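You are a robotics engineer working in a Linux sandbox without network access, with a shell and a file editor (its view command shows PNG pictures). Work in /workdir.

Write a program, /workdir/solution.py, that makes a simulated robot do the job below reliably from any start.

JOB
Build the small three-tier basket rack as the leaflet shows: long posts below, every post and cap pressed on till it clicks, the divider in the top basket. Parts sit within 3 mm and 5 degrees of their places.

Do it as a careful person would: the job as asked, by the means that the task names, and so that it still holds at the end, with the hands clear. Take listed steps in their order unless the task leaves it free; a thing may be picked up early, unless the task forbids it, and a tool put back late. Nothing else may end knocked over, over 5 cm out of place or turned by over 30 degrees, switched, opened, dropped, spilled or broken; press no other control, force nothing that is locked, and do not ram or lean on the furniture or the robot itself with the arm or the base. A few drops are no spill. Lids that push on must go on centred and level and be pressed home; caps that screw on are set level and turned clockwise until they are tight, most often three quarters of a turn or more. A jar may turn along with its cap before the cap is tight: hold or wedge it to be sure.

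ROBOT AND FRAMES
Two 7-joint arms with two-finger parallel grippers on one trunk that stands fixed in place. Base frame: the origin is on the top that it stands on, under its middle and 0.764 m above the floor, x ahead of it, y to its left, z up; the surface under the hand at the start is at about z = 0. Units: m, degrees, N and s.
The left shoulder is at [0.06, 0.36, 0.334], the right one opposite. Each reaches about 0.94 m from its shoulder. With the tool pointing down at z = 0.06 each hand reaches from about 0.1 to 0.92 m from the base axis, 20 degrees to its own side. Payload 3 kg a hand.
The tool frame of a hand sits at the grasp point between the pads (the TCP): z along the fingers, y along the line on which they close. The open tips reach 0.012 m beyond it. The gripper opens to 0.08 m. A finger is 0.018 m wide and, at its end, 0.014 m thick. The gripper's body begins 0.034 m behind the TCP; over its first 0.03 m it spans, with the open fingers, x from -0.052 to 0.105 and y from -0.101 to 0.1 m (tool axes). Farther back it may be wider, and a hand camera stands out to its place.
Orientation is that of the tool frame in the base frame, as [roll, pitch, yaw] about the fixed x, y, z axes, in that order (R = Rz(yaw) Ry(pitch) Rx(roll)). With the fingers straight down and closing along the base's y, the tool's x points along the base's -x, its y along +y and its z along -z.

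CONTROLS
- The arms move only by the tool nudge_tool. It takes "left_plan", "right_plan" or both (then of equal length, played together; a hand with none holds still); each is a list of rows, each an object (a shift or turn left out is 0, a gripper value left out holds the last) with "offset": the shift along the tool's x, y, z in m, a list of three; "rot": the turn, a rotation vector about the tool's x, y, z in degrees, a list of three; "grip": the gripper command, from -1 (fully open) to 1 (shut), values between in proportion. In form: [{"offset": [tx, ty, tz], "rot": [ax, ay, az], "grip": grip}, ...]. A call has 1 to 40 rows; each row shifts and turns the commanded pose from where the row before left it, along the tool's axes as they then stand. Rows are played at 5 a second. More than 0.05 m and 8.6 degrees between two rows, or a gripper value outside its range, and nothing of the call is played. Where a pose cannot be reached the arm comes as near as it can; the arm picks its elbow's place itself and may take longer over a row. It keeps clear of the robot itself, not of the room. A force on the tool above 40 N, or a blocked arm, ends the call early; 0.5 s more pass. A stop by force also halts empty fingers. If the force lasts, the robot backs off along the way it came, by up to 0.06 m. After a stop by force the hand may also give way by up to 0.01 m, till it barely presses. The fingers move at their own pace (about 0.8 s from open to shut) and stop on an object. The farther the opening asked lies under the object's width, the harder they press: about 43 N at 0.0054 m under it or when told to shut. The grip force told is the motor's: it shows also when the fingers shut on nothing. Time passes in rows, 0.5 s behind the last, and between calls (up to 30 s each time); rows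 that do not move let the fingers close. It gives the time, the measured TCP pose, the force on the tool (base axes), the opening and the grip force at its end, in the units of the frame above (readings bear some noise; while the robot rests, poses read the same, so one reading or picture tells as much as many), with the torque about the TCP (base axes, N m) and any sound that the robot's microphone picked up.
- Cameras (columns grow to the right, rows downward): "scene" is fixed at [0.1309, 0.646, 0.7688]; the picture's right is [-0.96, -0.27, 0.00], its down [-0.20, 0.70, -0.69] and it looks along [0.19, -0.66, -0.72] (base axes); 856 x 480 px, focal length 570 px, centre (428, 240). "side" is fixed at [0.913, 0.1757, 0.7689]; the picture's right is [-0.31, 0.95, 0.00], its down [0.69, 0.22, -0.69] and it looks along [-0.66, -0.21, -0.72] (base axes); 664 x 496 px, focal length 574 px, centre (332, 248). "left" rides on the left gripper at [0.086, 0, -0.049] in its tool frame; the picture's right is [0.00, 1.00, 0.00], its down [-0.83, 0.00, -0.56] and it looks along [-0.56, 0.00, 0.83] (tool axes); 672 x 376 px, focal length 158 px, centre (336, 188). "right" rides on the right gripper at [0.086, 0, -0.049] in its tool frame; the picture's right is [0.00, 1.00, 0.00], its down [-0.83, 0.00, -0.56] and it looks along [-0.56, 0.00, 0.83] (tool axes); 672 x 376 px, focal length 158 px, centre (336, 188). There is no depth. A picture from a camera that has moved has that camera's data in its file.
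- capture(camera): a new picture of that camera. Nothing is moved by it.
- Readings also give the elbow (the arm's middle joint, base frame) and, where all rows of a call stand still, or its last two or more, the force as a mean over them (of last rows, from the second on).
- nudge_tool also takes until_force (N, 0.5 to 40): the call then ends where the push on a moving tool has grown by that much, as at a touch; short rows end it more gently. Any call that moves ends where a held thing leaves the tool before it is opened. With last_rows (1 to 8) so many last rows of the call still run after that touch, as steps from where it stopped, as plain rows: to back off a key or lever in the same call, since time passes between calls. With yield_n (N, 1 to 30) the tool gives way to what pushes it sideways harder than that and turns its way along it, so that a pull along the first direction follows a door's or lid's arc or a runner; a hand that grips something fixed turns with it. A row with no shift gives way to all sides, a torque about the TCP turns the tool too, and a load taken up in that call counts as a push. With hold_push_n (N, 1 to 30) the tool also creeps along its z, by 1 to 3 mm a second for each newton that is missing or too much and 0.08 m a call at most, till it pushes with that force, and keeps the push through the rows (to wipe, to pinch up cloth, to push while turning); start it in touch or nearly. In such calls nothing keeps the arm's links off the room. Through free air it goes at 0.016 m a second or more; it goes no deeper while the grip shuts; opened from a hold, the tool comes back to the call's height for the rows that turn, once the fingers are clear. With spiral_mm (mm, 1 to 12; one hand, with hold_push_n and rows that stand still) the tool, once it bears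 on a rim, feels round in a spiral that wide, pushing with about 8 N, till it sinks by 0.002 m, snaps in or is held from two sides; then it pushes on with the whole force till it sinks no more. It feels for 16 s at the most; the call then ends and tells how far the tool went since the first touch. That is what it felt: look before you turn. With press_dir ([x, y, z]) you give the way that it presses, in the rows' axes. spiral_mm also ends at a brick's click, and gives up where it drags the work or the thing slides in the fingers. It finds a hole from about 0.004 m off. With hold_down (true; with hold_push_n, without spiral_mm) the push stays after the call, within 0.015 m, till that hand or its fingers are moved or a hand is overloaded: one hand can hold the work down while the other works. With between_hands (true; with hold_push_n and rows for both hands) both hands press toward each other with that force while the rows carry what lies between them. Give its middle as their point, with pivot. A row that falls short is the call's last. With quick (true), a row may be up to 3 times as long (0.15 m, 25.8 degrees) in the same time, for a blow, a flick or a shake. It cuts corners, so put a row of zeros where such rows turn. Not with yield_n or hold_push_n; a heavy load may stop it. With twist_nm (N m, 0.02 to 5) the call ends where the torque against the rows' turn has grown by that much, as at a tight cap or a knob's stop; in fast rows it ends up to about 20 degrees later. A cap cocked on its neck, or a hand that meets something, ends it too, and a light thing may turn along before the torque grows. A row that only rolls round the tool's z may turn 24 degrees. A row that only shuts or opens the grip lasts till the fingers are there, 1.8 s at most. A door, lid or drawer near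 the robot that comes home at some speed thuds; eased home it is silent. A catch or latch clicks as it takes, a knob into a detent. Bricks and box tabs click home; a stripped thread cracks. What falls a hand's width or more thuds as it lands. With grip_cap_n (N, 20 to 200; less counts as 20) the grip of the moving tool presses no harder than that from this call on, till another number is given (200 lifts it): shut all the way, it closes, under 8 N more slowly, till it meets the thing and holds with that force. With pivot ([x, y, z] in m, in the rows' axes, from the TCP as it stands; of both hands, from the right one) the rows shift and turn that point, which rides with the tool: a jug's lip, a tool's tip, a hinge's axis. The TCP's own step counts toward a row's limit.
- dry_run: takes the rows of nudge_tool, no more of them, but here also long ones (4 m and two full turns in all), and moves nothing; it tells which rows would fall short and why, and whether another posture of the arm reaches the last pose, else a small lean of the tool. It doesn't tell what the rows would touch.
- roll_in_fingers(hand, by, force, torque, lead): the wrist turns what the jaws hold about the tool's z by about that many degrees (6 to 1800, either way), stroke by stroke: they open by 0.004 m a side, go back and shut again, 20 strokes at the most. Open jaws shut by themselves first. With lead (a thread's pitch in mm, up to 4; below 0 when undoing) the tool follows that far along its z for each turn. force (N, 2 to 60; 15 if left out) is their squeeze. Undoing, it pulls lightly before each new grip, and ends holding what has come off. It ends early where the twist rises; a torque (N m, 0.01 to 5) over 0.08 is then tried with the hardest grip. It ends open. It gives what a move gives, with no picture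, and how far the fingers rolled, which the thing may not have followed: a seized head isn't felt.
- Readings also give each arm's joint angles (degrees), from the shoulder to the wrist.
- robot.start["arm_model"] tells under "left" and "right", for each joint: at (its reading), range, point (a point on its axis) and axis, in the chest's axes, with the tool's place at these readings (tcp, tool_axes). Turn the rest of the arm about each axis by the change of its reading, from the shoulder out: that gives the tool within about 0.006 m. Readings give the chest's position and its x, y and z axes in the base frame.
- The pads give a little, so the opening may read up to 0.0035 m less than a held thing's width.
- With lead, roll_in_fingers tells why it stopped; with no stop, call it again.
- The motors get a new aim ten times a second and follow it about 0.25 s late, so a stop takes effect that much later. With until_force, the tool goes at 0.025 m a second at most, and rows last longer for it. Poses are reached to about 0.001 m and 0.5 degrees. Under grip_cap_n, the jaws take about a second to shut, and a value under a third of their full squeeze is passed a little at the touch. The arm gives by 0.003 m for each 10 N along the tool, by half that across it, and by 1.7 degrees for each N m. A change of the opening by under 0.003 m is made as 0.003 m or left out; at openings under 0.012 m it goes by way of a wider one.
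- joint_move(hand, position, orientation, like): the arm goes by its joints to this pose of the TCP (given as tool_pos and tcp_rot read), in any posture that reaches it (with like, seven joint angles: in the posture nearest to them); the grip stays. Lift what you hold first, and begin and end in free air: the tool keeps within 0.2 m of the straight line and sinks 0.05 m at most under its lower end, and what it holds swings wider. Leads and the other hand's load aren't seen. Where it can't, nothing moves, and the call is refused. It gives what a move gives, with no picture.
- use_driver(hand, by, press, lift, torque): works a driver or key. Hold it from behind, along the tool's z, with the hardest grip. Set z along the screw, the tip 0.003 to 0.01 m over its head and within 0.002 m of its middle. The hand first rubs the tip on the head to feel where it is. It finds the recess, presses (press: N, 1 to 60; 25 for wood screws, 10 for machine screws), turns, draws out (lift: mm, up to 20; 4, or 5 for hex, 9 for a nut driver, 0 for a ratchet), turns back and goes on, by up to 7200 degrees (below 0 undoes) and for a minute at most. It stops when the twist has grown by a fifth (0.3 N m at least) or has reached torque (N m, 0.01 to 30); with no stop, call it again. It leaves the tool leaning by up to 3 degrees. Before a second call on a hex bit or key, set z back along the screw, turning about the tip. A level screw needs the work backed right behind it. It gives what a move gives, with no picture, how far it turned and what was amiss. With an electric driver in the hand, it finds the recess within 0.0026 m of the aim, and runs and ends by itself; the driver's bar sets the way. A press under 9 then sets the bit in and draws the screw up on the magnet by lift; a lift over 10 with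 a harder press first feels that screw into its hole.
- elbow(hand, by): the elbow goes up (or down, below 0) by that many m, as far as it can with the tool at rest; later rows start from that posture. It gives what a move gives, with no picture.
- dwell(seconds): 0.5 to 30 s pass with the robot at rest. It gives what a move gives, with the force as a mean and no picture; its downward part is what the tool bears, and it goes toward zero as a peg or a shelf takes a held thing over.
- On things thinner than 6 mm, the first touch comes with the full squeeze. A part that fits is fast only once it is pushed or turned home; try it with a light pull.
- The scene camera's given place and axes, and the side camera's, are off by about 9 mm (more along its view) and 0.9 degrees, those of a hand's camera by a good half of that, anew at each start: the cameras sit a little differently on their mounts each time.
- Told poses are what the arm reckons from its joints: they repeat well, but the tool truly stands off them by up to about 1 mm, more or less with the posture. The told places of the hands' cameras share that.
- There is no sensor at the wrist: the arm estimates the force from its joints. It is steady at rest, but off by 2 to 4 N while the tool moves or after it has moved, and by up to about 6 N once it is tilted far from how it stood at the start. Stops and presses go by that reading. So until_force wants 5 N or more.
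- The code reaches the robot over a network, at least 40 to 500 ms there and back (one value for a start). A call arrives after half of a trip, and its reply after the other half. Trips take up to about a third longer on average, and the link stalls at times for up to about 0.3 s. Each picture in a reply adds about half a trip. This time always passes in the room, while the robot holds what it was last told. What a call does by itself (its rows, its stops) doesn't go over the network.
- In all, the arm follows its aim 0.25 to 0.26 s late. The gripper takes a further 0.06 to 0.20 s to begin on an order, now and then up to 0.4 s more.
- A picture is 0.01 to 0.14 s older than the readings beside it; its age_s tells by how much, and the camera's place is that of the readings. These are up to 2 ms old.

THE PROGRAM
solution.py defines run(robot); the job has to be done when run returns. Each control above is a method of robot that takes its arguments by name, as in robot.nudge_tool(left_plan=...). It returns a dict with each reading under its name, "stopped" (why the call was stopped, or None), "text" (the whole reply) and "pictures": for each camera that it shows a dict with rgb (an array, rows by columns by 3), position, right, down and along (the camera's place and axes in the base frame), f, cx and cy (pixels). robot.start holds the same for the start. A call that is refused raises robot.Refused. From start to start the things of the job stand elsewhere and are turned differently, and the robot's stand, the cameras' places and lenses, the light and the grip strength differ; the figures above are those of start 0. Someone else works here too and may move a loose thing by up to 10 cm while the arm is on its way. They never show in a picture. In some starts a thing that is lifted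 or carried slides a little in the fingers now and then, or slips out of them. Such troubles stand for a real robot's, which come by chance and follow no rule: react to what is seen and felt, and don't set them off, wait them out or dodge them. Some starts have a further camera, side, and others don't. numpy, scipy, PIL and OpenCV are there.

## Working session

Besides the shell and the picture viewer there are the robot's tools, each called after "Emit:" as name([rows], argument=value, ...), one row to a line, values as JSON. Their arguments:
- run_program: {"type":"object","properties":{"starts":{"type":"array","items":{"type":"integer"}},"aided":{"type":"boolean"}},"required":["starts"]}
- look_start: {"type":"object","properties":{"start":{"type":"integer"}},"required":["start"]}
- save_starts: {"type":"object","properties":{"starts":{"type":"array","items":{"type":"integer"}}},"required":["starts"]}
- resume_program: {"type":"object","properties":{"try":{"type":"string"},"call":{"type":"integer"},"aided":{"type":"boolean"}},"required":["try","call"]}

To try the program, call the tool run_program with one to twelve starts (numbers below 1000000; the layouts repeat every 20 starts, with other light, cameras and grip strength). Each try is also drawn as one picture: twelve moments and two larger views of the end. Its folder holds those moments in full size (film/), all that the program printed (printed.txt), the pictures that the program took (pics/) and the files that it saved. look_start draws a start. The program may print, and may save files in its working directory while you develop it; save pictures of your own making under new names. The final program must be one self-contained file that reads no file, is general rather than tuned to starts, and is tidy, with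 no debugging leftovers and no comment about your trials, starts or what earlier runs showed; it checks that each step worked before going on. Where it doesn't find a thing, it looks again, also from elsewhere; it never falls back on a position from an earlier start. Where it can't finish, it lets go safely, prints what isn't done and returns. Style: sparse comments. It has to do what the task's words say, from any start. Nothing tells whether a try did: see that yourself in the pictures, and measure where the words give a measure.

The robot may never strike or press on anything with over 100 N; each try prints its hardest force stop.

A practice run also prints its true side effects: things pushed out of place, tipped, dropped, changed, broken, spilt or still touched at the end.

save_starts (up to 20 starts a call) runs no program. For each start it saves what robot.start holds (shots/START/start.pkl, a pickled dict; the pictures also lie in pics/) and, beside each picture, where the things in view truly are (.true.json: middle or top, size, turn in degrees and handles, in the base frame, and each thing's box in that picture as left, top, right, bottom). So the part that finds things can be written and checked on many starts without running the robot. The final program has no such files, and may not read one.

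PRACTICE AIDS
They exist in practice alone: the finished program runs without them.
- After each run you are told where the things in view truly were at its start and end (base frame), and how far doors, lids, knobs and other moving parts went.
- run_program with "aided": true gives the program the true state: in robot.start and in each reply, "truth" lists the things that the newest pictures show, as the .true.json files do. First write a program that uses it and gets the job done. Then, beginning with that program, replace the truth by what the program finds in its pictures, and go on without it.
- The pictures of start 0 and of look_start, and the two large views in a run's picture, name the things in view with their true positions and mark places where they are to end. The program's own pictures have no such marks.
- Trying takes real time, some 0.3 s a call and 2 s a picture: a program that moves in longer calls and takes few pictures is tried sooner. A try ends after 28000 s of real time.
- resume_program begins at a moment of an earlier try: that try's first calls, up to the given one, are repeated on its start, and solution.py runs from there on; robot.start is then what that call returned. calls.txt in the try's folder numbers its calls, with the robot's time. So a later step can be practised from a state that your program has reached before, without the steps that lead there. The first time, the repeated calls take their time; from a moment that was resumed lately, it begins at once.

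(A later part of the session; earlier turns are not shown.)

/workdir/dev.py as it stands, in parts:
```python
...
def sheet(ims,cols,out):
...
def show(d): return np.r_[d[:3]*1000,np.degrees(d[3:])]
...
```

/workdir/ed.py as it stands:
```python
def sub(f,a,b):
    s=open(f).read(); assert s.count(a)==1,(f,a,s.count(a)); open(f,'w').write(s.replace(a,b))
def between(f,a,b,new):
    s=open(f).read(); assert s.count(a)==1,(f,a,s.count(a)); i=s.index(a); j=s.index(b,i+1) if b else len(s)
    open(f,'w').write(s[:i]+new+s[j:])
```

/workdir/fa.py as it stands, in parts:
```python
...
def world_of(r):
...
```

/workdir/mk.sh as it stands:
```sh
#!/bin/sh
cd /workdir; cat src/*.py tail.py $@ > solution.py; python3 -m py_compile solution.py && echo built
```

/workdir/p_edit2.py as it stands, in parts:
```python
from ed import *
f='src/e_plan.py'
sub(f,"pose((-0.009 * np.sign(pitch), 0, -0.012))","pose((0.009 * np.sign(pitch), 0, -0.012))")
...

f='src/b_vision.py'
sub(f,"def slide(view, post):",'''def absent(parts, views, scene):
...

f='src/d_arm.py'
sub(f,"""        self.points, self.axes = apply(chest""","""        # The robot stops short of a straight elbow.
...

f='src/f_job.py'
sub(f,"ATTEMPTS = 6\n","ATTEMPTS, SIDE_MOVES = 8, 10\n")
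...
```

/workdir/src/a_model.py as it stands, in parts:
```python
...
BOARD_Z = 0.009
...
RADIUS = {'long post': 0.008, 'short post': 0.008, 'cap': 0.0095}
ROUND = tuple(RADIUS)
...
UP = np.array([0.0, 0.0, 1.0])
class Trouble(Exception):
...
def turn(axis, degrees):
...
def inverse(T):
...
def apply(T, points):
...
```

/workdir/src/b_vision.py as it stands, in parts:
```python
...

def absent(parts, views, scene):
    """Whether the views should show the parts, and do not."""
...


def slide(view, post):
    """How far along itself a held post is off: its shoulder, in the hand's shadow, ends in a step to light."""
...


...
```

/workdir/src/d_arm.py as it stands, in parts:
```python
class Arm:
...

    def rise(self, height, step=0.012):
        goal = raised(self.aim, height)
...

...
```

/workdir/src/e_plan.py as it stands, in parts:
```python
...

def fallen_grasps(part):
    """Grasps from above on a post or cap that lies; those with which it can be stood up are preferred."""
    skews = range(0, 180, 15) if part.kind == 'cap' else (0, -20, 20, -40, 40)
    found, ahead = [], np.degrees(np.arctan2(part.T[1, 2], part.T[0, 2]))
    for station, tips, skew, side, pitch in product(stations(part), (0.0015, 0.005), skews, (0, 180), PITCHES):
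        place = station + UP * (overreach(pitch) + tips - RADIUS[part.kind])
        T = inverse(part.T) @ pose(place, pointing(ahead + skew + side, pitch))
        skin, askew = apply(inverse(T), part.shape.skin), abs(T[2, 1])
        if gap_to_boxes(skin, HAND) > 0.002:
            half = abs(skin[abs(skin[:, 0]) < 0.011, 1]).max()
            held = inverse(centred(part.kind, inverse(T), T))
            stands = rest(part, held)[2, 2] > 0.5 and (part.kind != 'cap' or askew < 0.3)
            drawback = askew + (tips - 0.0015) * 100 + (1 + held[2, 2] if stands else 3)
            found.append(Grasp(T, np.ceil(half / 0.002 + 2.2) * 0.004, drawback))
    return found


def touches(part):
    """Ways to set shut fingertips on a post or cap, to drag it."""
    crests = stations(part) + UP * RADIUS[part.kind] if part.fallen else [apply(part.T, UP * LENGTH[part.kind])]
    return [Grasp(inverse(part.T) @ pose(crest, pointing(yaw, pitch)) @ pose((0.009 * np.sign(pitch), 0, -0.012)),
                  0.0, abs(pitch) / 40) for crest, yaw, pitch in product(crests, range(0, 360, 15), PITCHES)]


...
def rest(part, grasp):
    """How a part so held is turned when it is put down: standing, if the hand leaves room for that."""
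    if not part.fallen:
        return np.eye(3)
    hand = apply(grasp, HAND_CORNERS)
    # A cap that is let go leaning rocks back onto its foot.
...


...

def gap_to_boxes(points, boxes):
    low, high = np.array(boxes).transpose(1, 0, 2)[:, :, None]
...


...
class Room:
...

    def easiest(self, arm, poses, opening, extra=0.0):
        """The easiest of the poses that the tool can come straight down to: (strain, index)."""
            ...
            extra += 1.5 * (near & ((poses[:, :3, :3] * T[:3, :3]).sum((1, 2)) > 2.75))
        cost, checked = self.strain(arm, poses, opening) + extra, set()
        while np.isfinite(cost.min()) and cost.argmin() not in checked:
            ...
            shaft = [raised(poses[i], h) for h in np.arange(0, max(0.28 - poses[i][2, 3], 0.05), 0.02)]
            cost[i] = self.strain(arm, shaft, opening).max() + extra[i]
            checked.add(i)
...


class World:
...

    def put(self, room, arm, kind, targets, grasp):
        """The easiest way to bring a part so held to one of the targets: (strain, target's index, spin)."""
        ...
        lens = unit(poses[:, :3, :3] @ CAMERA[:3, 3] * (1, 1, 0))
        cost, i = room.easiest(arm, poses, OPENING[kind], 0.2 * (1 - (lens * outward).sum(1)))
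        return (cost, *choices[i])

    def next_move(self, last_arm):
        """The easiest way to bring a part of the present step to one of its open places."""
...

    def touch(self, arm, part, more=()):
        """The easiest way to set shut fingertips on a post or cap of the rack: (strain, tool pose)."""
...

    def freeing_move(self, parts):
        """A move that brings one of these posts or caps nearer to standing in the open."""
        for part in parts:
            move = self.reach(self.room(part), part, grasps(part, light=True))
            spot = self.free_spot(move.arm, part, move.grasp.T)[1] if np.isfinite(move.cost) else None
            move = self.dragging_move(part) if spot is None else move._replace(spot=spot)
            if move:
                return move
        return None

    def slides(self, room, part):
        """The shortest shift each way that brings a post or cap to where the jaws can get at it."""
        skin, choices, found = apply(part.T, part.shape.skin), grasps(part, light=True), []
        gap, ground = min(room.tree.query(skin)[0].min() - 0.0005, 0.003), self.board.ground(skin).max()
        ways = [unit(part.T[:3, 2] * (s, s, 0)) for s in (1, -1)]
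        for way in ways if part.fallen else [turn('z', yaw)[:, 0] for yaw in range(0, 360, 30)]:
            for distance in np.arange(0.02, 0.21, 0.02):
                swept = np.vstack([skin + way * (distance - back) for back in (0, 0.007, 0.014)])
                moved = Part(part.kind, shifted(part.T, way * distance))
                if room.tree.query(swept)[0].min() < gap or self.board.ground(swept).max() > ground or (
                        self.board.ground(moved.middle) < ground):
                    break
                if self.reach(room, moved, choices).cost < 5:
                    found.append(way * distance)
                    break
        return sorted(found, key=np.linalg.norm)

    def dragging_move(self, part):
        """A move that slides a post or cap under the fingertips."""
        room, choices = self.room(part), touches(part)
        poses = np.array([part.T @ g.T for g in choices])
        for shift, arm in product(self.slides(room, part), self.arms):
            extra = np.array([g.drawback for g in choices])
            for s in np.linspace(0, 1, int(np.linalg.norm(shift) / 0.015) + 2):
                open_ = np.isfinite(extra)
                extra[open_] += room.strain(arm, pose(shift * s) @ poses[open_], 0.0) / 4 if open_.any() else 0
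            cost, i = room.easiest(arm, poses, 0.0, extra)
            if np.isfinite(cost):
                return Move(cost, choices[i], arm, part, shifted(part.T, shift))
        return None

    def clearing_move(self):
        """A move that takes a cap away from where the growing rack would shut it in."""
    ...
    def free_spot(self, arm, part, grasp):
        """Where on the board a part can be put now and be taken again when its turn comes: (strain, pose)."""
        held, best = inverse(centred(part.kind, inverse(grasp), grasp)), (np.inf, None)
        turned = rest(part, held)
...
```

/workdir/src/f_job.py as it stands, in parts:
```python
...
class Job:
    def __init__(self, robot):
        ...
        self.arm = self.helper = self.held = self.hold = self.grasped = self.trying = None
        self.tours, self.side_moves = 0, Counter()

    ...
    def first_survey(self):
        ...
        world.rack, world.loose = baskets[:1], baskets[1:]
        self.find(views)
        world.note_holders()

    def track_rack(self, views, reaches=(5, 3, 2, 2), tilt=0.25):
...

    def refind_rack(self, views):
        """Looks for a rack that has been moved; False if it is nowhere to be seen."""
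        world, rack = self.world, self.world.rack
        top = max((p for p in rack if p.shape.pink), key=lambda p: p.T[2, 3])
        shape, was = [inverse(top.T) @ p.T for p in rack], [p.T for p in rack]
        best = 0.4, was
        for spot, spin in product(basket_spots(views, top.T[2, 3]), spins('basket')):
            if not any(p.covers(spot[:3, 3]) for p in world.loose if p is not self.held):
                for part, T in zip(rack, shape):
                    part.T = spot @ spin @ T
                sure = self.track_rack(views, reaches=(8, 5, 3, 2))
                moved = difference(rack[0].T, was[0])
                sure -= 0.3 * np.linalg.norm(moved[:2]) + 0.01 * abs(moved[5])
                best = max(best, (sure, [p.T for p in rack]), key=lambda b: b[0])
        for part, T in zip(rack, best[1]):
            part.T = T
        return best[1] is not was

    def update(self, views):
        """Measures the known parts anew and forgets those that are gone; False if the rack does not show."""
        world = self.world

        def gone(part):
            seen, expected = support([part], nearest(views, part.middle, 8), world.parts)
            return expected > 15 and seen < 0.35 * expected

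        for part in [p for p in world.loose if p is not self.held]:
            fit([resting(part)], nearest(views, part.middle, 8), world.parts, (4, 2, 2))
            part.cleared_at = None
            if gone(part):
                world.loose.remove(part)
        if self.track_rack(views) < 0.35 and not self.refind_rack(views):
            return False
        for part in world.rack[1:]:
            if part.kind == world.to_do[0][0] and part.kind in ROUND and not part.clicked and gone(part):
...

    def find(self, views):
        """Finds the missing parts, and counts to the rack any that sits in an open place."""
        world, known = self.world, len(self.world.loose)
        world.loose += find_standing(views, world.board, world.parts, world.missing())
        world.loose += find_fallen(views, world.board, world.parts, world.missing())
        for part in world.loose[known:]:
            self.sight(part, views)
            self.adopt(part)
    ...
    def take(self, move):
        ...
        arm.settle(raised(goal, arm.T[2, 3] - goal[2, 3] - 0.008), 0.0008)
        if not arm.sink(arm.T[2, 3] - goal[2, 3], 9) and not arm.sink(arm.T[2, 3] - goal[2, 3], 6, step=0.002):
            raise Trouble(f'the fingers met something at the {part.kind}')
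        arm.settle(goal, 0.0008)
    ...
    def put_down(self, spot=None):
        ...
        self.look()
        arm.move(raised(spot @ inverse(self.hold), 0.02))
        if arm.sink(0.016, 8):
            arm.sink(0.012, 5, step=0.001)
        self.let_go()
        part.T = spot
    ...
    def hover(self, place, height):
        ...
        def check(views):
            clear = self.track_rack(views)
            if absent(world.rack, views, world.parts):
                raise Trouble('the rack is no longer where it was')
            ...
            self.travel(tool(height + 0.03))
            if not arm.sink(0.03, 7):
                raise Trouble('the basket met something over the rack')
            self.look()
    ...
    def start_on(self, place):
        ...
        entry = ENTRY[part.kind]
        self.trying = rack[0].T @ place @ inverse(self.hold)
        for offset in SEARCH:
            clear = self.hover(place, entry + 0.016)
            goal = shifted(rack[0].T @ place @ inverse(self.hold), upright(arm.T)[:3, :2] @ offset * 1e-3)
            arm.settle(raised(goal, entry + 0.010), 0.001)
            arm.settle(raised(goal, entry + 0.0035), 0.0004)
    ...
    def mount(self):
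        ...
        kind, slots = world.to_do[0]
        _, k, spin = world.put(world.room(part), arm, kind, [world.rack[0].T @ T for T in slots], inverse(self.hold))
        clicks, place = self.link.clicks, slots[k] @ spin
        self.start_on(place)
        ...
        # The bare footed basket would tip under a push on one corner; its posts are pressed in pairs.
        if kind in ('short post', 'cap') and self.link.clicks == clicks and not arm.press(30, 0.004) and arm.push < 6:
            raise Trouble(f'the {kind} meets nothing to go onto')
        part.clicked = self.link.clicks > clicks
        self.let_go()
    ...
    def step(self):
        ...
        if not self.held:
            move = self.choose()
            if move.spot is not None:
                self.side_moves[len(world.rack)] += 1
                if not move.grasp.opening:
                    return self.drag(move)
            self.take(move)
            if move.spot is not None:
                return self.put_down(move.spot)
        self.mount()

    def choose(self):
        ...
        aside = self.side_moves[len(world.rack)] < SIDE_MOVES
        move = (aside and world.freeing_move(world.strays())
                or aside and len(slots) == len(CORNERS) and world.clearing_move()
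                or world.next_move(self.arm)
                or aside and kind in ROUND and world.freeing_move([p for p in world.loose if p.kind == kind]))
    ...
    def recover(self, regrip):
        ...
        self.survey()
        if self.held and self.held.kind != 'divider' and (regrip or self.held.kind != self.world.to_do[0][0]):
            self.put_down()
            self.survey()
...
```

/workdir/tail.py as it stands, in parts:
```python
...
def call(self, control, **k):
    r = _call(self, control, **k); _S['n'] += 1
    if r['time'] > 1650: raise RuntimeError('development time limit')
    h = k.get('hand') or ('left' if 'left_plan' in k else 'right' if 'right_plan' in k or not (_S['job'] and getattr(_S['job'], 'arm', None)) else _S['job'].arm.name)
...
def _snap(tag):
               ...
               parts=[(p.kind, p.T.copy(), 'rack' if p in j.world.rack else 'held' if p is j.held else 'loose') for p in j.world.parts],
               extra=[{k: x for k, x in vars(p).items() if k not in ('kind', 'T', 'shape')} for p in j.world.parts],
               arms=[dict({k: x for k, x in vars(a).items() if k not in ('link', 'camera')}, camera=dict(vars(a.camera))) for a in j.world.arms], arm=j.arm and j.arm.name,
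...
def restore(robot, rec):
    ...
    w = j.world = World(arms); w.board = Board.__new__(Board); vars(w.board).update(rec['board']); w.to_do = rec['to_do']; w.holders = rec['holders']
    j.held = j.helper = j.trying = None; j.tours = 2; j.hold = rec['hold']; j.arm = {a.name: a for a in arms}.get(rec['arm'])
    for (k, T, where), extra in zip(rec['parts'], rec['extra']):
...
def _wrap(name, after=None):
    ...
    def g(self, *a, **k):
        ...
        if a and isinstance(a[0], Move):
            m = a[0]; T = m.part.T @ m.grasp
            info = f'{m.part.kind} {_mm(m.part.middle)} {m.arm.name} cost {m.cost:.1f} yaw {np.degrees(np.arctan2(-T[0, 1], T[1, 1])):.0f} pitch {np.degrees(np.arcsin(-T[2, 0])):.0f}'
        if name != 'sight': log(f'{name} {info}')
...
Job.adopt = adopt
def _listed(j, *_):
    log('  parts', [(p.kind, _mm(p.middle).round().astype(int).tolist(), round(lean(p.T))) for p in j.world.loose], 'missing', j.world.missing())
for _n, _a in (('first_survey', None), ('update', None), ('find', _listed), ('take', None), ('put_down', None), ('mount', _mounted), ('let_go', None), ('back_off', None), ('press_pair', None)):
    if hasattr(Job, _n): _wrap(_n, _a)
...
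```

```bash
cd /workdir; cat > p_edit3.py <<'E'
from ed import *
f='src/b_vision.py'
between(f,"def absent(","def slide(",'''def absent(parts, views, scene, least=0.35):
    """Whether the views should show the parts, and do not."""
    seen, expected = support(parts, views, scene)
    return seen < least * (expected - 7)


''')
f='src/d_arm.py'
sub(f,"    def rise(self, height","""    def descend(self, z):
        \"\"\"Goes straight down to that height; False if something is in the way, felt twice.\"\"\"
        return self.sink(self.aim[2, 3] - z, 9) or self.sink(self.aim[2, 3] - z, 6, step=0.002)

    def rise(self, height""")
f='src/e_plan.py'
sub(f,"""    if not part.fallen:
        return np.eye(3)
    hand =""","""    if part.kind not in ROUND:
        return np.eye(3)
    hand =""")
sub(f,"def easiest(self, arm, poses, opening, extra=0.0):","def easiest(self, arm, poses, opening, extra=0.0, spare=0.0):")
sub(f,"self.strain(arm, poses, opening) + extra, set()","self.strain(arm, poses, opening, spare=spare) + extra, set()")
sub(f,"self.strain(arm, shaft, opening).max()","self.strain(arm, shaft, opening, spare=spare).max()")
sub(f,"def put(self, room, arm, kind, targets, grasp):","def put(self, room, arm, kind, targets, grasp, spare=0.0):")
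sub(f,"0.2 * (1 - (lens * outward).sum(1)))","0.2 * (1 - (lens * outward).sum(1)), spare)")
f='src/f_job.py'
between(f,"    def refind_rack(","    def find(self, views):",'''    def refind_rack(self, views):
        """Measures the rack, and looks whether it has been moved if it shows badly; False if it is nowhere."""
        world, rack = self.world, self.world.rack
        top = max((p for p in rack if p.shape.pink), key=lambda p: p.T[2, 3])
        best = self.track_rack(views), [p.T for p in rack]
        shape, was = [inverse(top.T) @ p.T for p in rack], rack[0].T
        for spot, spin in product(basket_spots(views, top.T[2, 3]) if best[0] < 0.6 else (), spins('basket')):
            if not any(p.covers(spot[:3, 3]) for p in world.loose if p is not self.held):
                for part, T in zip(rack, shape):
                    part.T = spot @ spin @ T
                sure, moved = self.track_rack(views, reaches=(8, 5, 3, 2)), difference(rack[0].T, was)
                sure -= 0.3 * np.linalg.norm(moved[:2]) + 0.01 * abs(moved[5])
                if sure > max(best[0], 0.4):
                    best = sure, [p.T for p in rack]
        for part, T in zip(rack, best[1]):
            part.T = T
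        return best[0] > 0.35

    def update(self, views):
        """Measures the known parts anew and forgets those that are gone; False if the rack does not show."""
        world = self.world
        for part in [p for p in world.loose if p is not self.held]:
            close, part.cleared_at = nearest(views, part.middle, 8), None
            fit([resting(part)], close, world.parts, (4, 2, 2))
            if absent([part], close, world.parts, 0.4):
                world.loose.remove(part)
        if not self.refind_rack(views):
            return False
        for part in [p for p in world.rack if p.kind == world.to_do[0][0] and p.kind in ROUND and not p.clicked]:
            if absent([part], nearest(views, part.middle, 8), world.parts):
                world.detach(part)
        return True

''')
sub(f,"""        self.find(views)
        world.note_holders()
""","""        world.loose += find_standing(views, world.board, world.parts, world.missing())
        world.note_holders()
        self.find(views)
""")
sub(f,"""        if not arm.sink(arm.T[2, 3] - goal[2, 3], 9) and not arm.sink(arm.T[2, 3] - goal[2, 3], 6, step=0.002):
""","""        if not arm.descend(goal[2, 3] + arm.aim[2, 3] - arm.T[2, 3]):
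""")
sub(f,"""        arm.move(raised(spot @ inverse(self.hold), 0.02))
        if arm.sink(0.016, 8):
            arm.sink(0.012, 5, step=0.001)
""","""        goal = spot @ inverse(self.hold)
        arm.move(raised(goal, 0.02))
        if arm.descend(goal[2, 3] + 0.004):
            arm.sink(0.012, 5, step=0.001)
""")
sub(f,"if absent(world.rack, views, world.parts):","if absent(world.rack, views, world.parts, 0.42):")
sub(f,"""            if not arm.sink(0.03, 7):
""","""            if not arm.descend(tool(height)[2, 3]):
""")
sub(f,"""        self.trying = rack[0].T @ place @ inverse(self.hold)
        for offset""","""        self.trying = rack[0].T @ place @ inverse(self.hold)
        over = max(p.span[1] for p in rack) + 0.012 - (rack[0].T @ place)[2, 3]
        if 'post' in part.kind and over > 0.05:
            self.hover(place, over)
        for offset""")
sub(f,"""        _, k, spin = world.put(world.room(part), arm, kind, [world.rack[0].T @ T for T in slots], inverse(self.hold))
""","""        targets = [world.rack[0].T @ T for T in slots]
        cost, k, spin = world.put(world.room(part), arm, kind, targets, inverse(self.hold), spare=-0.001)
        if not np.isfinite(cost):
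            raise Trouble(f'there is no room to set the {kind} as it is held')
""")
sub(f,"""        if self.held and self.held.kind != 'divider' and (regrip or self.held.kind != self.world.to_do[0][0]):
""","""        part = self.held
        if part and part.kind != 'divider' and (regrip or part.kind != self.world.to_do[0][0] or self.hold[2, 2] > -0.8):
""")
f='tail.py'
sub(f,"if k not in ('kind', 'T', 'shape')}","if k not in ('kind', 'T', 'shape', 'sightings')}")
sub(f,"j.tours = 2; j.hold = rec['hold'];","j.tours = 2; j.side_moves = Counter(); j.grasped = j.hold = rec['hold'];")
sub(f,"T = m.part.T @ m.grasp\n","T = m.part.T @ m.grasp.T\n")
sub(f,"pitch {np.degrees(np.arcsin(-T[2, 0])):.0f}'","pitch {np.degrees(np.arcsin(T[2, 0])):.0f} lean {lean(m.part.T):.0f} open {m.grasp.opening * 1000:.0f}' + (f' spot {_mm(m.spot[:3, 3])} lean {lean(m.spot):.0f}' if m.spot is not None else '')")
sub(f,"('press_pair', None)):","('press_pair', None), ('drag', None), ('check_lie', _lies), ('recheck', None)):")
sub(f,"def _listed(j, *_):","def _lies(j, *_):\n    log('  note lies', [(p.kind, _mm(p.middle).round().astype(int).tolist(), round(lean(p.T))) for p in j.world.loose if p.sightings or lean(p.T) > 5])\ndef _listed(j, *_):")
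sub(f,"if r['time'] > 1650:","if r['time'] > _S.get('limit', 2000):")
E
python3 p_edit3.py && ./mk.sh && cat > z2.py <<'E'
from y3 import *
import time
def chain(w,part):
    out=[]
    for n in range(5):
        if part not in w.strays(): break
        t=time.time(); m=w.freeing_move([part])
        if not m: out.append(f'none({time.time()-t:.0f}s)'); return False,out
        out.append(f"{'drag%.0f'%(1000*np.linalg.norm(m.spot[:3,3]-part.T[:3,3])) if not m.grasp.opening else 'stand%.0f'%lean(m.spot) if lean(m.spot)<30 else 'lay'}{m.arm.name[0]}{m.cost:.1f}({time.time()-t:.0f}s)")
        part.T=m.spot if lean(m.spot)>30 else pose((*m.spot[:2,3],BOARD_Z))
    return part not in w.strays(),out
for kind in sys.argv[3:]:
    kind=kind.replace('_',' '); S=list(states(kind)); res=[]
    for n in range(int(sys.argv[2])):
        w,part=scenario(kind,S); at=(part.middle*1000).round(); ok,out=chain(w,part); res.append(ok)
        print(kind,len(w.rack),at,ok,' '.join(out),flush=True)
    print(kind,np.mean(res))
E
(timeout 550 python3 z2.py 1 12 cap > z2a.txt 2>&1 &  timeout 550 python3 z2.py 1 8 long_post short_post > z2b.txt 2>&1; wait); cat z2a.txt z2b.txt
```

```text
built
cap 12 [385. 106.  18.] False none(3s)
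cap 14 [ 398. -104.   18.] True stand24l0.7(1s)
cap 6 [498.   6.  18.] False none(2s)
cap 13 [265. 224.  18.] True layr3.4(2s) stand24l0.8(1s)
cap 11 [455. 166.  18.] False none(2s)
cap 12 [424. 202.  18.] True stand24l1.2(1s)
cap 1 [480.  42.  18.] False drag40l1.8(1s) drag20l0.4(10s) drag20l0.3(10s) drag20l0.4(11s) drag20l0.3(9s)
cap 6 [489. 139.  18.] True layl6.1(3s) stand24l1.3(1s)
cap 13 [409. 275.  18.] True stand24l1.2(1s)
cap 11 [444. 278.  18.] True layl3.5(3s) drag20l0.6(3s) drag20l0.7(3s) stand24l1.9(1s)
cap 6 [407. 264.  18.] True layr3.3(1s) stand24l1.2(1s)
cap 13 [204.  16.  18.] False none(8s)
cap 0.5833333333333334
long post 4 [283. 230.  17.] False drag20r0.2(7s) drag20l6.0(4s) drag20r0.2(7s) drag20l6.0(4s) drag20r0.2(7s)
long post 1 [252. 138.  17.] False none(8s)
long post 2 [232. 214.  17.] True stand0r2.0(3s)
long post 3 [249. 253.  17.] False none(7s)
long post 2 [308. 176.  17.] True layr4.1(4s) stand0r1.8(3s)
long post 4 [225.  36.  17.] False drag80l1.8(8s) drag20l0.5(10s) drag20l0.5(5s) drag20l0.5(10s) drag20l0.5(5s)
long post 1 [336.  75.  17.] False none(7s)
long post 4 [154. 219.   8.] False none(2s)
long post 0.25
short post 6 [ 329. -117.   17.] False none(2s)
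short post 9 [ 220. -113.   17.] True layl4.3(2s) stand0r1.7(3s)
short post 9 [106. -68.  17.] True layl3.0(3s) stand0r1.4(2s)
short post 7 [ 295. -251.   17.] True layl5.9(5s) stand0r1.8(1s)
short post 9 [216.  32.  17.] False none(5s)
short post 9 [ 152. -187.   17.] True layl3.6(20s) stand0r2.5(2s)
short post 6 [ 186. -158.   17.] True layl4.4(2s) stand0r1.2(1s)
short post 9 [ 276. -205.   17.] False none(4s)
short post 0.625
```

```bash
cd /workdir; cat > z3.py <<'E'
from y3 import *
def topview(w,part,sc=560,marks=()):
    im=np.full((int(0.55*sc),int(0.86*sc),3),235,np.uint8)
    P=lambda p:np.c_[(0.43-p[:,1])*sc,(0.6-p[:,0])*sc].round().astype(np.int32)
    cv2.fillConvexPoly(im,cv2.convexHull(P(w.board.top)),(120,170,205))
    cv2.polylines(im,[P(apply(w.board.leaflet,[(0,-0.2,0),(0,0.2,0)]))],False,(0,0,0),1)
    for h in w.holders: cv2.fillConvexPoly(im,cv2.convexHull(P(h)),(90,90,90))
    for p in sorted(w.parts,key=lambda p:p.span[1]):
        for h in p.hulls[:2]:
            cv2.fillConvexPoly(im,cv2.convexHull(P(h)),(0,160,0) if p is part else ((90,30,190) if p in w.rack else (140,90,230)) if p.shape.pink else (255,255,255))
    for h in part.hulls: cv2.fillConvexPoly(im,cv2.convexHull(P(h)),(0,160,0))
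    for c in COLUMNS[:40],COLUMNS[len(COLUMNS)//2:][:40]: cv2.polylines(im,[P(c)],True,(0,0,0),1)
    return im
if __name__=='__main__':
  ims=[]
  for kind,N,pick in (('long post',8,(0,1,3,5,6,7)),('short post',8,(0,4,7))):
    S=list(states(kind))
    for n in range(N):
        w,part=scenario(kind,S)
        if n in pick: ims.append(topview(w,part))
  sheet(ims,3,'v/z3.png')
E
python3 z3.py 1
```

```text
(no output)
```

View /workdir/v/z3.png

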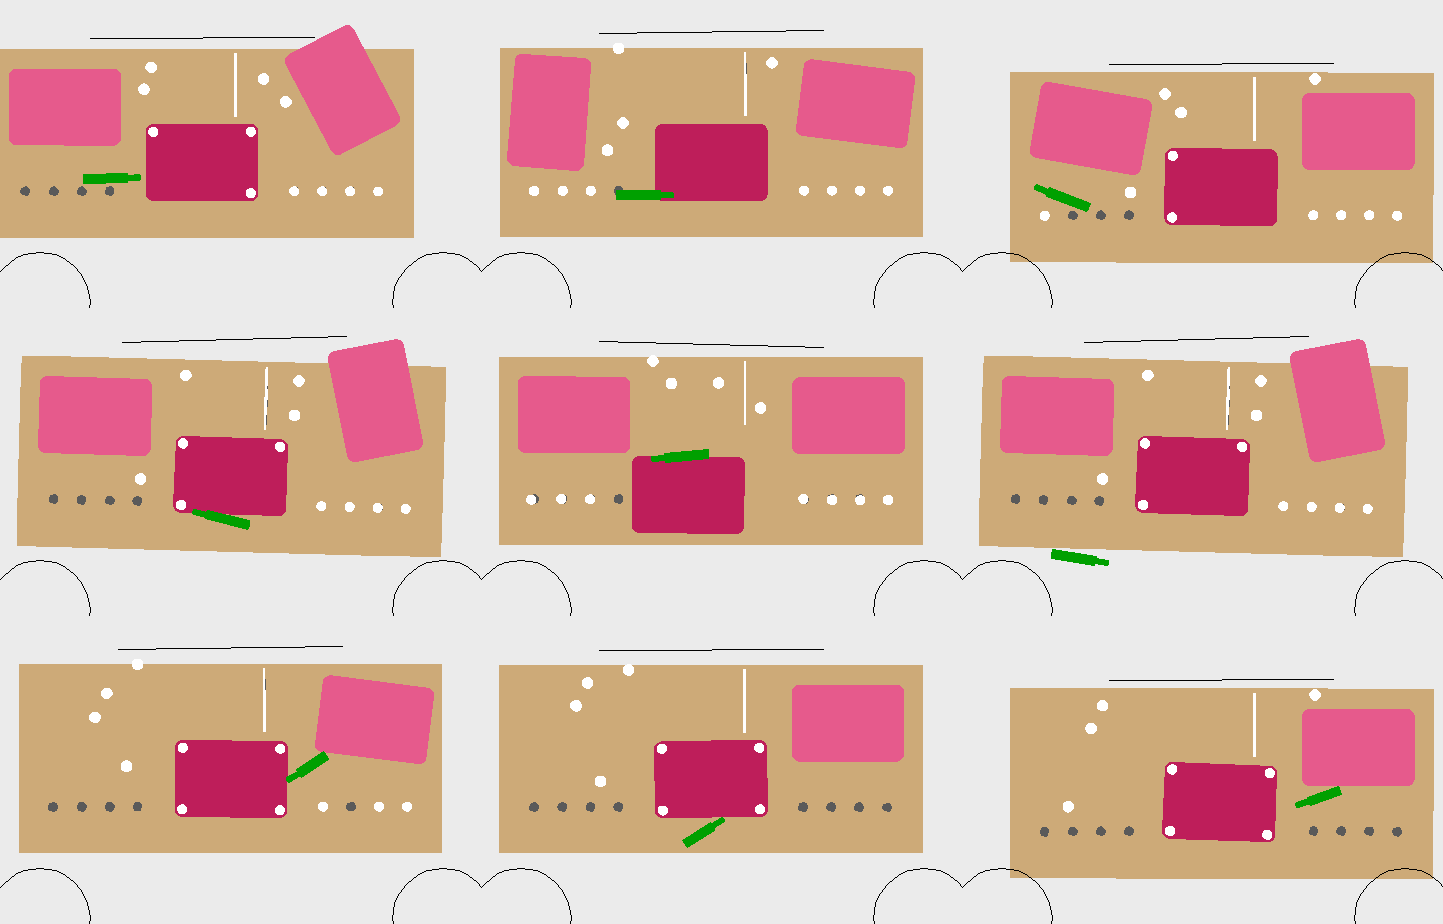

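```bash
cd /workdir; python3 - <<'E'
import glob,re
for f in sorted(glob.glob('runs/0*_start*/log.txt')):
    L=open(f).read().splitlines(); take=''; n=0
    if 'INJECT' in open(f).read(): continue
    for i,l in enumerate(L):
        if l.startswith('take'): take=l; n+=1; ti=i
        if 'left the tool' in l and l.startswith('  #'):
            nxt=[x for x in L[i:] if x.startswith('  parts')][:1]
            fallen=re.findall(r"\('([a-z ]+)', (\[[^\]]*\]), (\d+)\)",nxt[0]) if nxt else []
            kind=take[5:take.index('[')].strip() if '[' in take else take
            print(f[5:-8],n,kind,re.search(r'\[.*?\]',take)[0] if '[' in take else '','calls',i-ti,'|',re.search(r'[lr]\d+ \[.*?\]',l)[0],re.search(r'row \d+',l)[0],[x[1:] for x in fallen if x[0]==kind and (int(x[2])>10)],nxt[0].split('missing')[1] if nxt else '')
E
```

```text
013_start2 5 basket [409.  261.7  31.9] calls 10 | r14 [333.6 236.4 248.6] row 6 []  []
013_start2 6 basket [330.8 292.5  32.4] calls 75 | r2 [378.2  13.9 226.3] row 2 [] 
016_start0 5 basket [410.7 265.4  32.7] calls 8 | r3 [347.3 264.3  85.3] row 3 []  []
016_start2 6 cap [296.3 180.8  20.4] calls 10 | r11 [255.1 253.4 139.2] row 9 []  []
016_start2 14 basket [ 435.3 -243.    32. ] calls 8 | r3 [ 471.8 -297.9   85.4] row 3 []  []
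016_start2 15 basket [ 435.8 -241.    31.8] calls 95 | r10 [305.1  17.9 320. ] row 6 [] 
016_start7 4 long post [253.9 153.9  60.1] calls 10 | r18 [253.9 138.7 197. ] row 5 []  []
019_start1 6 basket [408.2 189.8  33. ] calls 18 | r13 [325.8 112.8 248.2] row 8 []  ['cap', 'cap', 'cap']
020_start2 1 basket 1 0.17451253398439032 [ 0.    0.06 -0.02] calls 13 | l6 [ 422.6 -183.1   66.4] row 6 [] 
020_start22 7 basket 0 0.15201958548480987 [0.   0.06 0.  ] calls 11 | l6 [ 417.2 -148.4   66.7] row 6 [] 
021_start41 12 short post [ 254.  -369.3   50.5] calls 18 | l13 [ 380.3 -305.3  261.2] row 13 []  []
021_start41 19 cap [510.3  77.9  20.5] calls 21 | l7 [510.2  77.6 236.4] row 6 [('[476, 15, 19]', '90')]  []
021_start47 2 cap [ 296.2 -232.3   20.8] calls 13 | l11 [422.2 -68.1 151.6] row 6 [('[419, 12, 18]', '90')]  []
021_start57 7 cap [459.6  32.2  20.3] calls 19 | l5 [477.6 131.3 140.9] row 4 [('[466, 27, 19]', '90')]  []
```

```bash
cd /workdir; cat > z4.py <<'E'
from z3 import *
ims=[]; S=list(states('cap'))
for n in range(12):
    w,part=scenario('cap',S)
    if n in (0,2,4,6,9,11): ims.append(topview(w,part)); print(n,len(w.rack),part.T[:3,2])
sheet(ims,3,'v/z3.png')
E
python3 z4.py 1
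```

```text
0 12 [-0.89  0.46  0.  ]
2 6 [-0.97 -0.26  0.  ]
4 11 [-0.97  0.25  0.  ]
6 1 [ 0.42 -0.91  0.  ]
9 11 [0.59 0.81 0.  ]
11 13 [0.03 1.   0.  ]
```

View /workdir/v/z3.png

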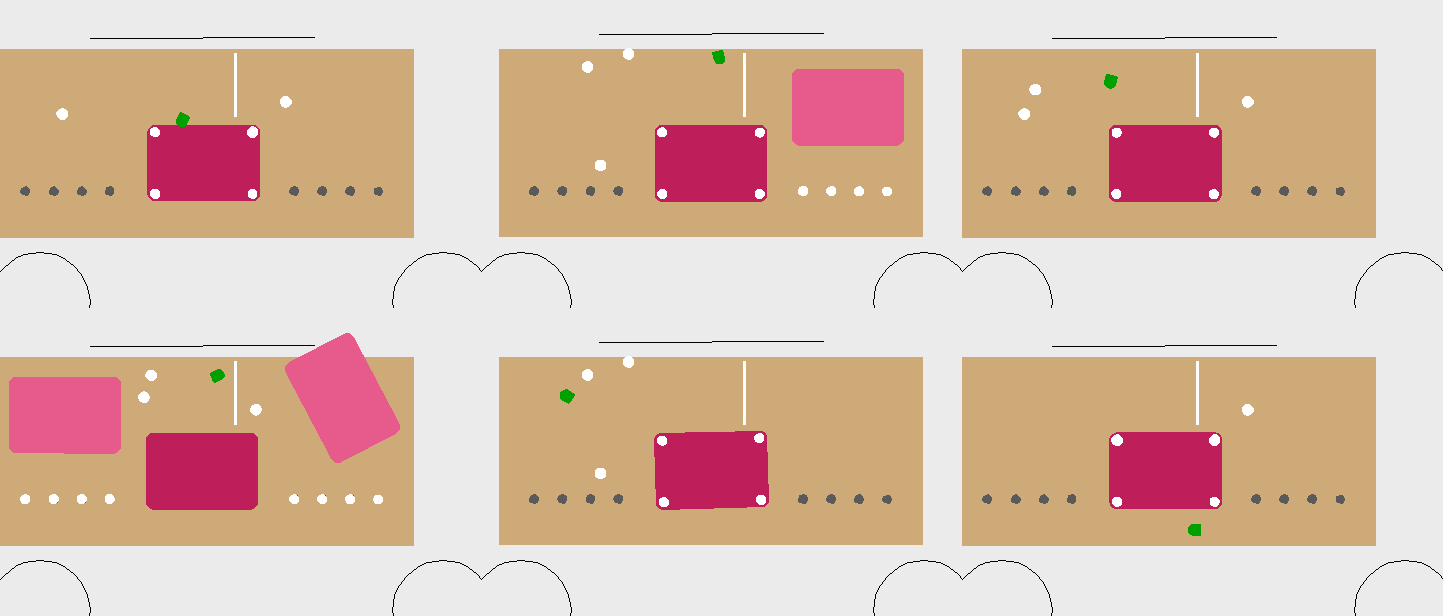

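```bash
cd /workdir; cat > z5.py <<'E'
from y3 import *
for kind in sys.argv[3:]:
    kind=kind.replace('_',' '); S=list(states(kind))
    for n in range(2):
        r,a,z=S[rng.integers(len(S))]; w=world_of(r); w.holders=r['holders']; part=[p for p in w.loose if p.where=='held'][0]; room=w.room(part)
        print(kind,len(w.rack))
        for k,slot in enumerate(w.to_do[0][1]):
            out=[]
            for pitch in (60,75,90,102,-60,-75,-90):
                g=pose((0,0,0.04),pointing(0,pitch))
                out.append(f'{pitch}:'+'/'.join('%.1f'%w.put(room,arm,kind,[w.rack[0].T@slot],g)[0] for arm in w.arms))
            print('  ',((w.rack[0].T@slot)[:2,3]*1000).round(),' '.join(out))
E
python3 z5.py 1 1 long_post short_post
```

```text
long post 4
   [256. 157.] 60:0.5/0.1 75:1.2/0.2 90:1.2/0.6 102:inf/inf -60:inf/1.1 -75:inf/inf -90:inf/inf
long post 1
   [366. -67.] 60:0.2/0.0 75:1.1/0.9 90:inf/inf 102:inf/inf -60:0.4/0.6 -75:inf/inf -90:inf/inf
   [256. -67.] 60:0.1/0.0 75:0.1/0.3 90:0.1/0.5 102:0.3/0.6 -60:0.6/0.7 -75:inf/inf -90:inf/inf
   [366. 107.] 60:0.0/0.3 75:0.3/0.9 90:inf/inf 102:inf/inf -60:0.2/0.2 -75:inf/inf -90:inf/inf
   [256. 107.] 60:0.0/0.1 75:0.9/0.1 90:0.8/0.1 102:1.1/0.3 -60:0.7/0.6 -75:inf/inf -90:inf/inf
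short post 8
   [242. -66.] 60:0.3/0.1 75:0.0/0.2 90:0.0/0.6 102:0.2/0.7 -60:0.5/inf -75:inf/inf -90:inf/inf
   [248. 108.] 60:0.2/0.3 75:0.4/0.0 90:1.0/0.0 102:inf/0.2 -60:inf/0.4 -75:inf/0.5 -90:inf/0.9
short post 8
   [322. 149.] 60:0.2/0.2 75:0.1/0.1 90:0.1/0.2 102:0.2/0.8 -60:0.2/0.2 -75:0.2/0.2 -90:0.3/0.2
   [212. 150.] 60:0.1/0.2 75:0.7/0.3 90:1.4/0.6 102:inf/inf -60:1.2/0.3 -75:1.5/0.4 -90:inf/inf
```

```bash
cd /workdir; cat > p_edit4.py <<'E'
from ed import *
f='src/e_plan.py'
between(f,"def fallen_grasps(part):","def touches(",'''def fallen_grasps(part):
    """Grasps from above on a post or cap that lies; those with which it can be stood up are preferred."""
    radius, ahead = RADIUS[part.kind], np.degrees(np.arctan2(part.T[1, 2], part.T[0, 2]))
    skews = range(0, 180, 15) if part.kind == 'cap' else (0, -20, 20, -40, 40, -55, 55)
    depths, found = [(0.0015, 0), (radius - 0.0025, 0), (radius - 0.0025, -9), (radius - 0.0025, 9)], []
    for station, (tips, roll), skew, side, pitch in product(stations(part), depths, skews, (0, 180), PITCHES):
        place = station + UP * (overreach(pitch) + tips - radius)
        T = inverse(part.T) @ pose(place, pointing(ahead + skew + side, pitch, roll))
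        skin, askew = apply(inverse(T), part.shape.skin), abs(T[2, 1])
        if gap_to_boxes(skin, HAND) > 0.002:
            half = abs(skin[abs(skin[:, 0]) < 0.011, 1]).max()
            held = held_as(part.kind, T)
            if part.kind == 'cap':
                stands = askew < 0.3 and rest(part, held)[2, 2] > 0.5
            else:
                stands = held[2, 2] < (0.05 if held[2, 0] > 0 else -0.4)
            drawback = askew + (tips - 0.0015) * 100 + abs(roll) / 30 + (1 + held[2, 2] if stands else 3)
            found.append(Grasp(T, np.ceil(half / 0.002 + 2.2) * 0.004, drawback))
    return found


''')
sub(f,"def gap_to_boxes(",'''def held_as(kind, grasp):
    return inverse(centred(kind, inverse(grasp), grasp))


def gap_to_boxes(''')
sub(f,"inverse(centred(part.kind, inverse(grasp), grasp)), (np.inf, None)","held_as(part.kind, grasp), (np.inf, None)")
between(f,"    def next_move(","    def touch(self",'''    def mounting_move(self, parts, last_arm):
        """The easiest way to bring one of these parts to an open place of the present step."""
        kind, slots = self.to_do[0]
        targets, moves = [self.rack[0].T @ T for T in slots], []
        for part in [p for p in parts if p.kind == kind and not (kind == 'cap' and p.fallen)]:
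            room, choices = self.room(part), sorted(grasps(part), key=lambda g: g.drawback)
            for arm, choice in product(self.arms, [g for g in choices if g.drawback < 3.01]):
                # What stands close to the rack only gets harder to reach, so it goes first.
                bias = 0.4 * (arm is not last_arm) + 8 * np.linalg.norm((part.middle - self.rack[0].middle)[:2])
                if bias + choice.drawback < min([m.cost for m in moves], default=np.inf):
                    move = self.take(room, arm, part, [choice])
                    if bias + move.cost < min([m.cost for m in moves], default=np.inf):
                        more = self.put(room, arm, kind, targets, held_as(kind, move.grasp.T))[0]
                        moves.append(move._replace(cost=bias + move.cost + more))
        return min((m for m in moves if np.isfinite(m.cost)), key=lambda m: m.cost, default=None)

''')
between(f,"    def freeing_move(","    def clearing_move(",'''    def freeing_move(self, parts):
        """A move that brings one of these posts or caps nearer to standing in the open."""
        for part in parts:
            room, choices = self.room(part), grasps(part, light=True)
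            move = self.reach(room, part, choices)
            if np.isfinite(move.cost):
                spot = self.free_spot(move.arm, part, move.grasp.T)[1]
                if spot is not None:
                    return move._replace(spot=spot)
                choices = [g for g in choices if g.drawback < move.grasp.drawback - 1]
            move = self.dragging_move(room, part, choices)
            if move:
                return move
        return None

    def slides(self, room, part):
        """The shifts by which a post or cap can slide without meeting anything, the shortest first."""
        skin, found = apply(part.T, part.shape.skin), []
        gap, ground = min(room.tree.query(skin)[0].min() - 0.0005, 0.003), self.board.ground(skin).max()
        ways = [unit(part.T[:3, 2] * (s, s, 0)) for s in (1, -1)]
        for way in ways if part.fallen else [turn('z', yaw)[:, 0] for yaw in range(0, 360, 30)]:
            for distance in np.arange(0.02, 0.21, 0.02):
                swept = np.vstack([skin + way * (distance - back) for back in (0, 0.007, 0.014)])
                level = self.board.ground(swept).max() <= ground <= self.board.ground(part.middle + way * distance)
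                if not level or room.tree.query(swept)[0].min() < gap:
                    break
                found.append(way * distance)
        return sorted(found, key=np.linalg.norm)

    def dragging_move(self, room, part, wanted):
        """A move that slides a post or cap under the fingertips to where one of the wanted grasps has room."""
        choices = touches(part)
        poses = np.array([part.T @ g.T for g in choices])
        extras = [room.strain(arm, poses, 0.0) + [g.drawback for g in choices] for arm in self.arms]
        for shift in self.slides(room, part) if wanted and np.isfinite(extras).any() else ():
            moved = Part(part.kind, shifted(part.T, shift))
            then = self.reach(room, moved, wanted)
            if not np.isfinite(then.cost) or then.cost > then.grasp.drawback + 2:
                continue
            for arm, extra in zip(self.arms, np.array(extras)):
                for s in np.linspace(0, 1, int(np.linalg.norm(shift) / 0.015) + 2)[1:]:
                    open_ = np.isfinite(extra)
                    extra[open_] += room.strain(arm, pose(shift * s) @ poses[open_], 0.0) / 4 if open_.any() else 0
                cost, i = room.easiest(arm, poses, 0.0, extra)
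                if np.isfinite(cost):
                    return Move(cost, choices[i], arm, part, moved.T)
        return None

''')
f='src/f_job.py'
sub(f,"""        move = (aside and world.freeing_move(world.strays())
""","""        move = (world.mounting_move(world.strays(), self.arm)
                or aside and world.freeing_move(world.strays())
""")
sub(f,"or world.next_move(self.arm)","or world.mounting_move([p for p in world.loose if p not in world.strays()], self.arm)")
sub(f,"""        if kind in ('short post', 'cap') and self.link.clicks == clicks and not arm.press(30, 0.004) and arm.push < 6:
            raise Trouble(f'the {kind} meets nothing to go onto')
""","""        if kind in ('short post', 'cap') and self.link.clicks == clicks and self.hold[2, 2] < -0.6:
            if not arm.press(30, 0.004) and arm.push < 6:
                raise Trouble(f'the {kind} meets nothing to go onto')
""")
sub(f,"""        part = self.held
        if part and part.kind != 'divider' and (regrip or part.kind != self.world.to_do[0][0] or self.hold[2, 2] > -0.8):
""","""        part = self.held
        if part and part.kind != 'divider' and (regrip or self.errand):
""")
sub(f,"""            move = self.choose()
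            if move.spot is not None:
                self.side_moves[len(world.rack)] += 1
                if not move.grasp.opening:
                    return self.drag(move)
            self.take(move)
            if move.spot is not None:
                return self.put_down(move.spot)
""","""            move = self.choose()
            self.errand = move.spot is not None
            self.side_moves[len(world.rack)] += self.errand
            if not move.grasp.opening:
                return self.drag(move)
            self.take(move)
            if self.errand:
                return self.put_down(move.spot)
""")
sub(f,"self.tours, self.side_moves = 0, Counter()","self.tours, self.side_moves, self.errand = 0, Counter(), False")
sub('tail.py',"j.side_moves = Counter();","j.side_moves = Counter(); j.errand = False;")
E
python3 p_edit4.py && ./mk.sh && cat > z2.py <<'E'
from z3 import *
import time
def chain(w,part):
    out=[]
    for n in range(9):
        if part not in w.strays(): return True,out
        t=time.time(); m=w.mounting_move([part],None)
        if m:
            h=held_as(part.kind,m.grasp.T); out.append(f'mount{np.degrees(np.arctan2(h[2,0],-h[2,2])):.0f}{m.arm.name[0]}{m.cost:.1f}({time.time()-t:.0f}s)'); return True,out
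        m=w.freeing_move([part])
        if not m:
            out.append(f'none({time.time()-t:.0f}s)')
            o=[p for p in w.loose if p is not part and p.kind==part.kind==w.to_do[0][0] and 'post' in p.kind]
            if not o: return False,out
            w.attach(min(o,key=lambda p:np.linalg.norm(p.middle-w.rack[0].middle)),w.to_do[0][1][0]); continue
        out.append(f"{'drag%.0f'%(1000*np.linalg.norm(m.spot[:3,3]-part.T[:3,3])) if not m.grasp.opening else 'stand%.0f'%lean(m.spot) if lean(m.spot)<30 else 'lay'}{m.arm.name[0]}{m.cost:.1f}({time.time()-t:.0f}s)")
        part.T=m.spot if lean(m.spot)>30 else pose((*m.spot[:2,3],BOARD_Z))
    return False,out
ims=[]
for kind in sys.argv[3:]:
    kind=kind.replace('_',' '); S=list(states(kind)); res=[]
    for n in range(int(sys.argv[2])):
        w,part=scenario(kind,S); w.to_do=[(k,list(T)) for k,T in w.to_do]; at=(part.middle*1000).round(); n0=len(w.rack); ok,out=chain(w,part); res.append(ok)
        print(kind,n0,at,ok,' '.join(out),flush=True)
        if not ok: ims.append(topview(w,part,420)); sheet(list(ims),4,f'v/z2_{sys.argv[3]}.png')
    print(kind,np.mean(res))
E
(timeout 570 python3 z2.py 1 24 cap > z2a.txt 2>&1 &  timeout 570 python3 z2.py 1 8 long_post short_post > z2b.txt 2>&1; wait); cat z2a.txt z2b.txt
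```

```text
built
cap 12 [385. 106.  18.] False none(2s)
cap 14 [ 398. -104.   18.] True stand24l0.9(2s)
cap 6 [498.   6.  18.] True layr6.7(2s) stand24l1.3(2s)
cap 13 [265. 224.  18.] True layr3.6(3s) stand24l1.3(1s)
cap 11 [455. 166.  18.] True layl6.2(4s) stand24r1.4(6s)
cap 12 [424. 202.  18.] False none(2s)
cap 1 [480.  42.  18.] False drag40l2.6(11s) none(11s)
cap 6 [489. 139.  18.] False layl6.1(3s) none(2s)
cap 13 [409. 275.  18.] True stand24l1.2(1s)
cap 11 [444. 278.  18.] True stand24l2.0(1s)
cap 6 [407. 264.  18.] True layr3.3(2s) stand24l1.2(1s)
cap 13 [204.  16.  18.] False none(1s)
cap 6 [428. 149.  18.] True stand24r1.5(1s)
cap 11 [379. 221.  18.] True stand24r2.6(2s)
cap 14 [ 445. -150.   18.] True layr3.5(7s) stand24r1.6(1s)
cap 1 [464. -25.  18.] False none(9s)
cap 12 [476. 140.  18.] False layl7.4(4s) none(2s)
cap 13 [419. 190.  18.] True layl3.7(5s) stand24r1.4(2s)
cap 12 [374. 245.  18.] True layl3.7(3s) stand24r1.4(2s)
cap 14 [439. 191.  18.] True stand24l1.4(1s)
cap 11 [407. 246.  18.] False none(2s)
cap 11 [290. 120.  18.] False none(2s)
cap 12 [358. 166.  18.] True layl4.3(4s) stand24r1.4(2s)
cap 6 [479. 148.  18.] True layl4.0(2s) stand24l1.3(1s)
cap 0.625
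long post 4 [283. 230.  17.] True mount90r6.4(2s)
long post 1 [252. 138.  17.] True mount90r4.6(2s)
long post 2 [232. 214.  17.] True mount65r4.2(2s)
long post 3 [249. 253.  17.] True layr6.3(7s) mount90r5.0(5s)
long post 2 [308. 176.  17.] True mount90r4.4(2s)
long post 4 [225.  36.  17.] True drag40l1.9(9s) layl4.8(22s) layr3.5(4s) mount65r4.5(3s)
long post 1 [336.  75.  17.] False none(19s) none(15s) none(15s) none(16s)
long post 4 [154. 219.   8.] True drag40r1.1(3s) mount90r5.3(1s)
long post 0.875
short post 6 [ 329. -117.   17.] False none(6s) none(6s) none(4s) none(4s)
short post 9 [ 220. -113.   17.] True mount120l9.1(2s)
short post 9 [106. -68.  17.] True mount90l4.1(5s)
short post 7 [ 295. -251.   17.] True layl6.0(6s) mount90r4.0(5s)
short post 9 [216.  32.  17.] False none(17s)
short post 9 [ 152. -187.   17.] True mount100l6.7(5s)
short post 6 [ 186. -158.   17.] True mount-60l4.2(2s)
short post 9 [ 276. -205.   17.] False none(10s)
short post 0.625
```

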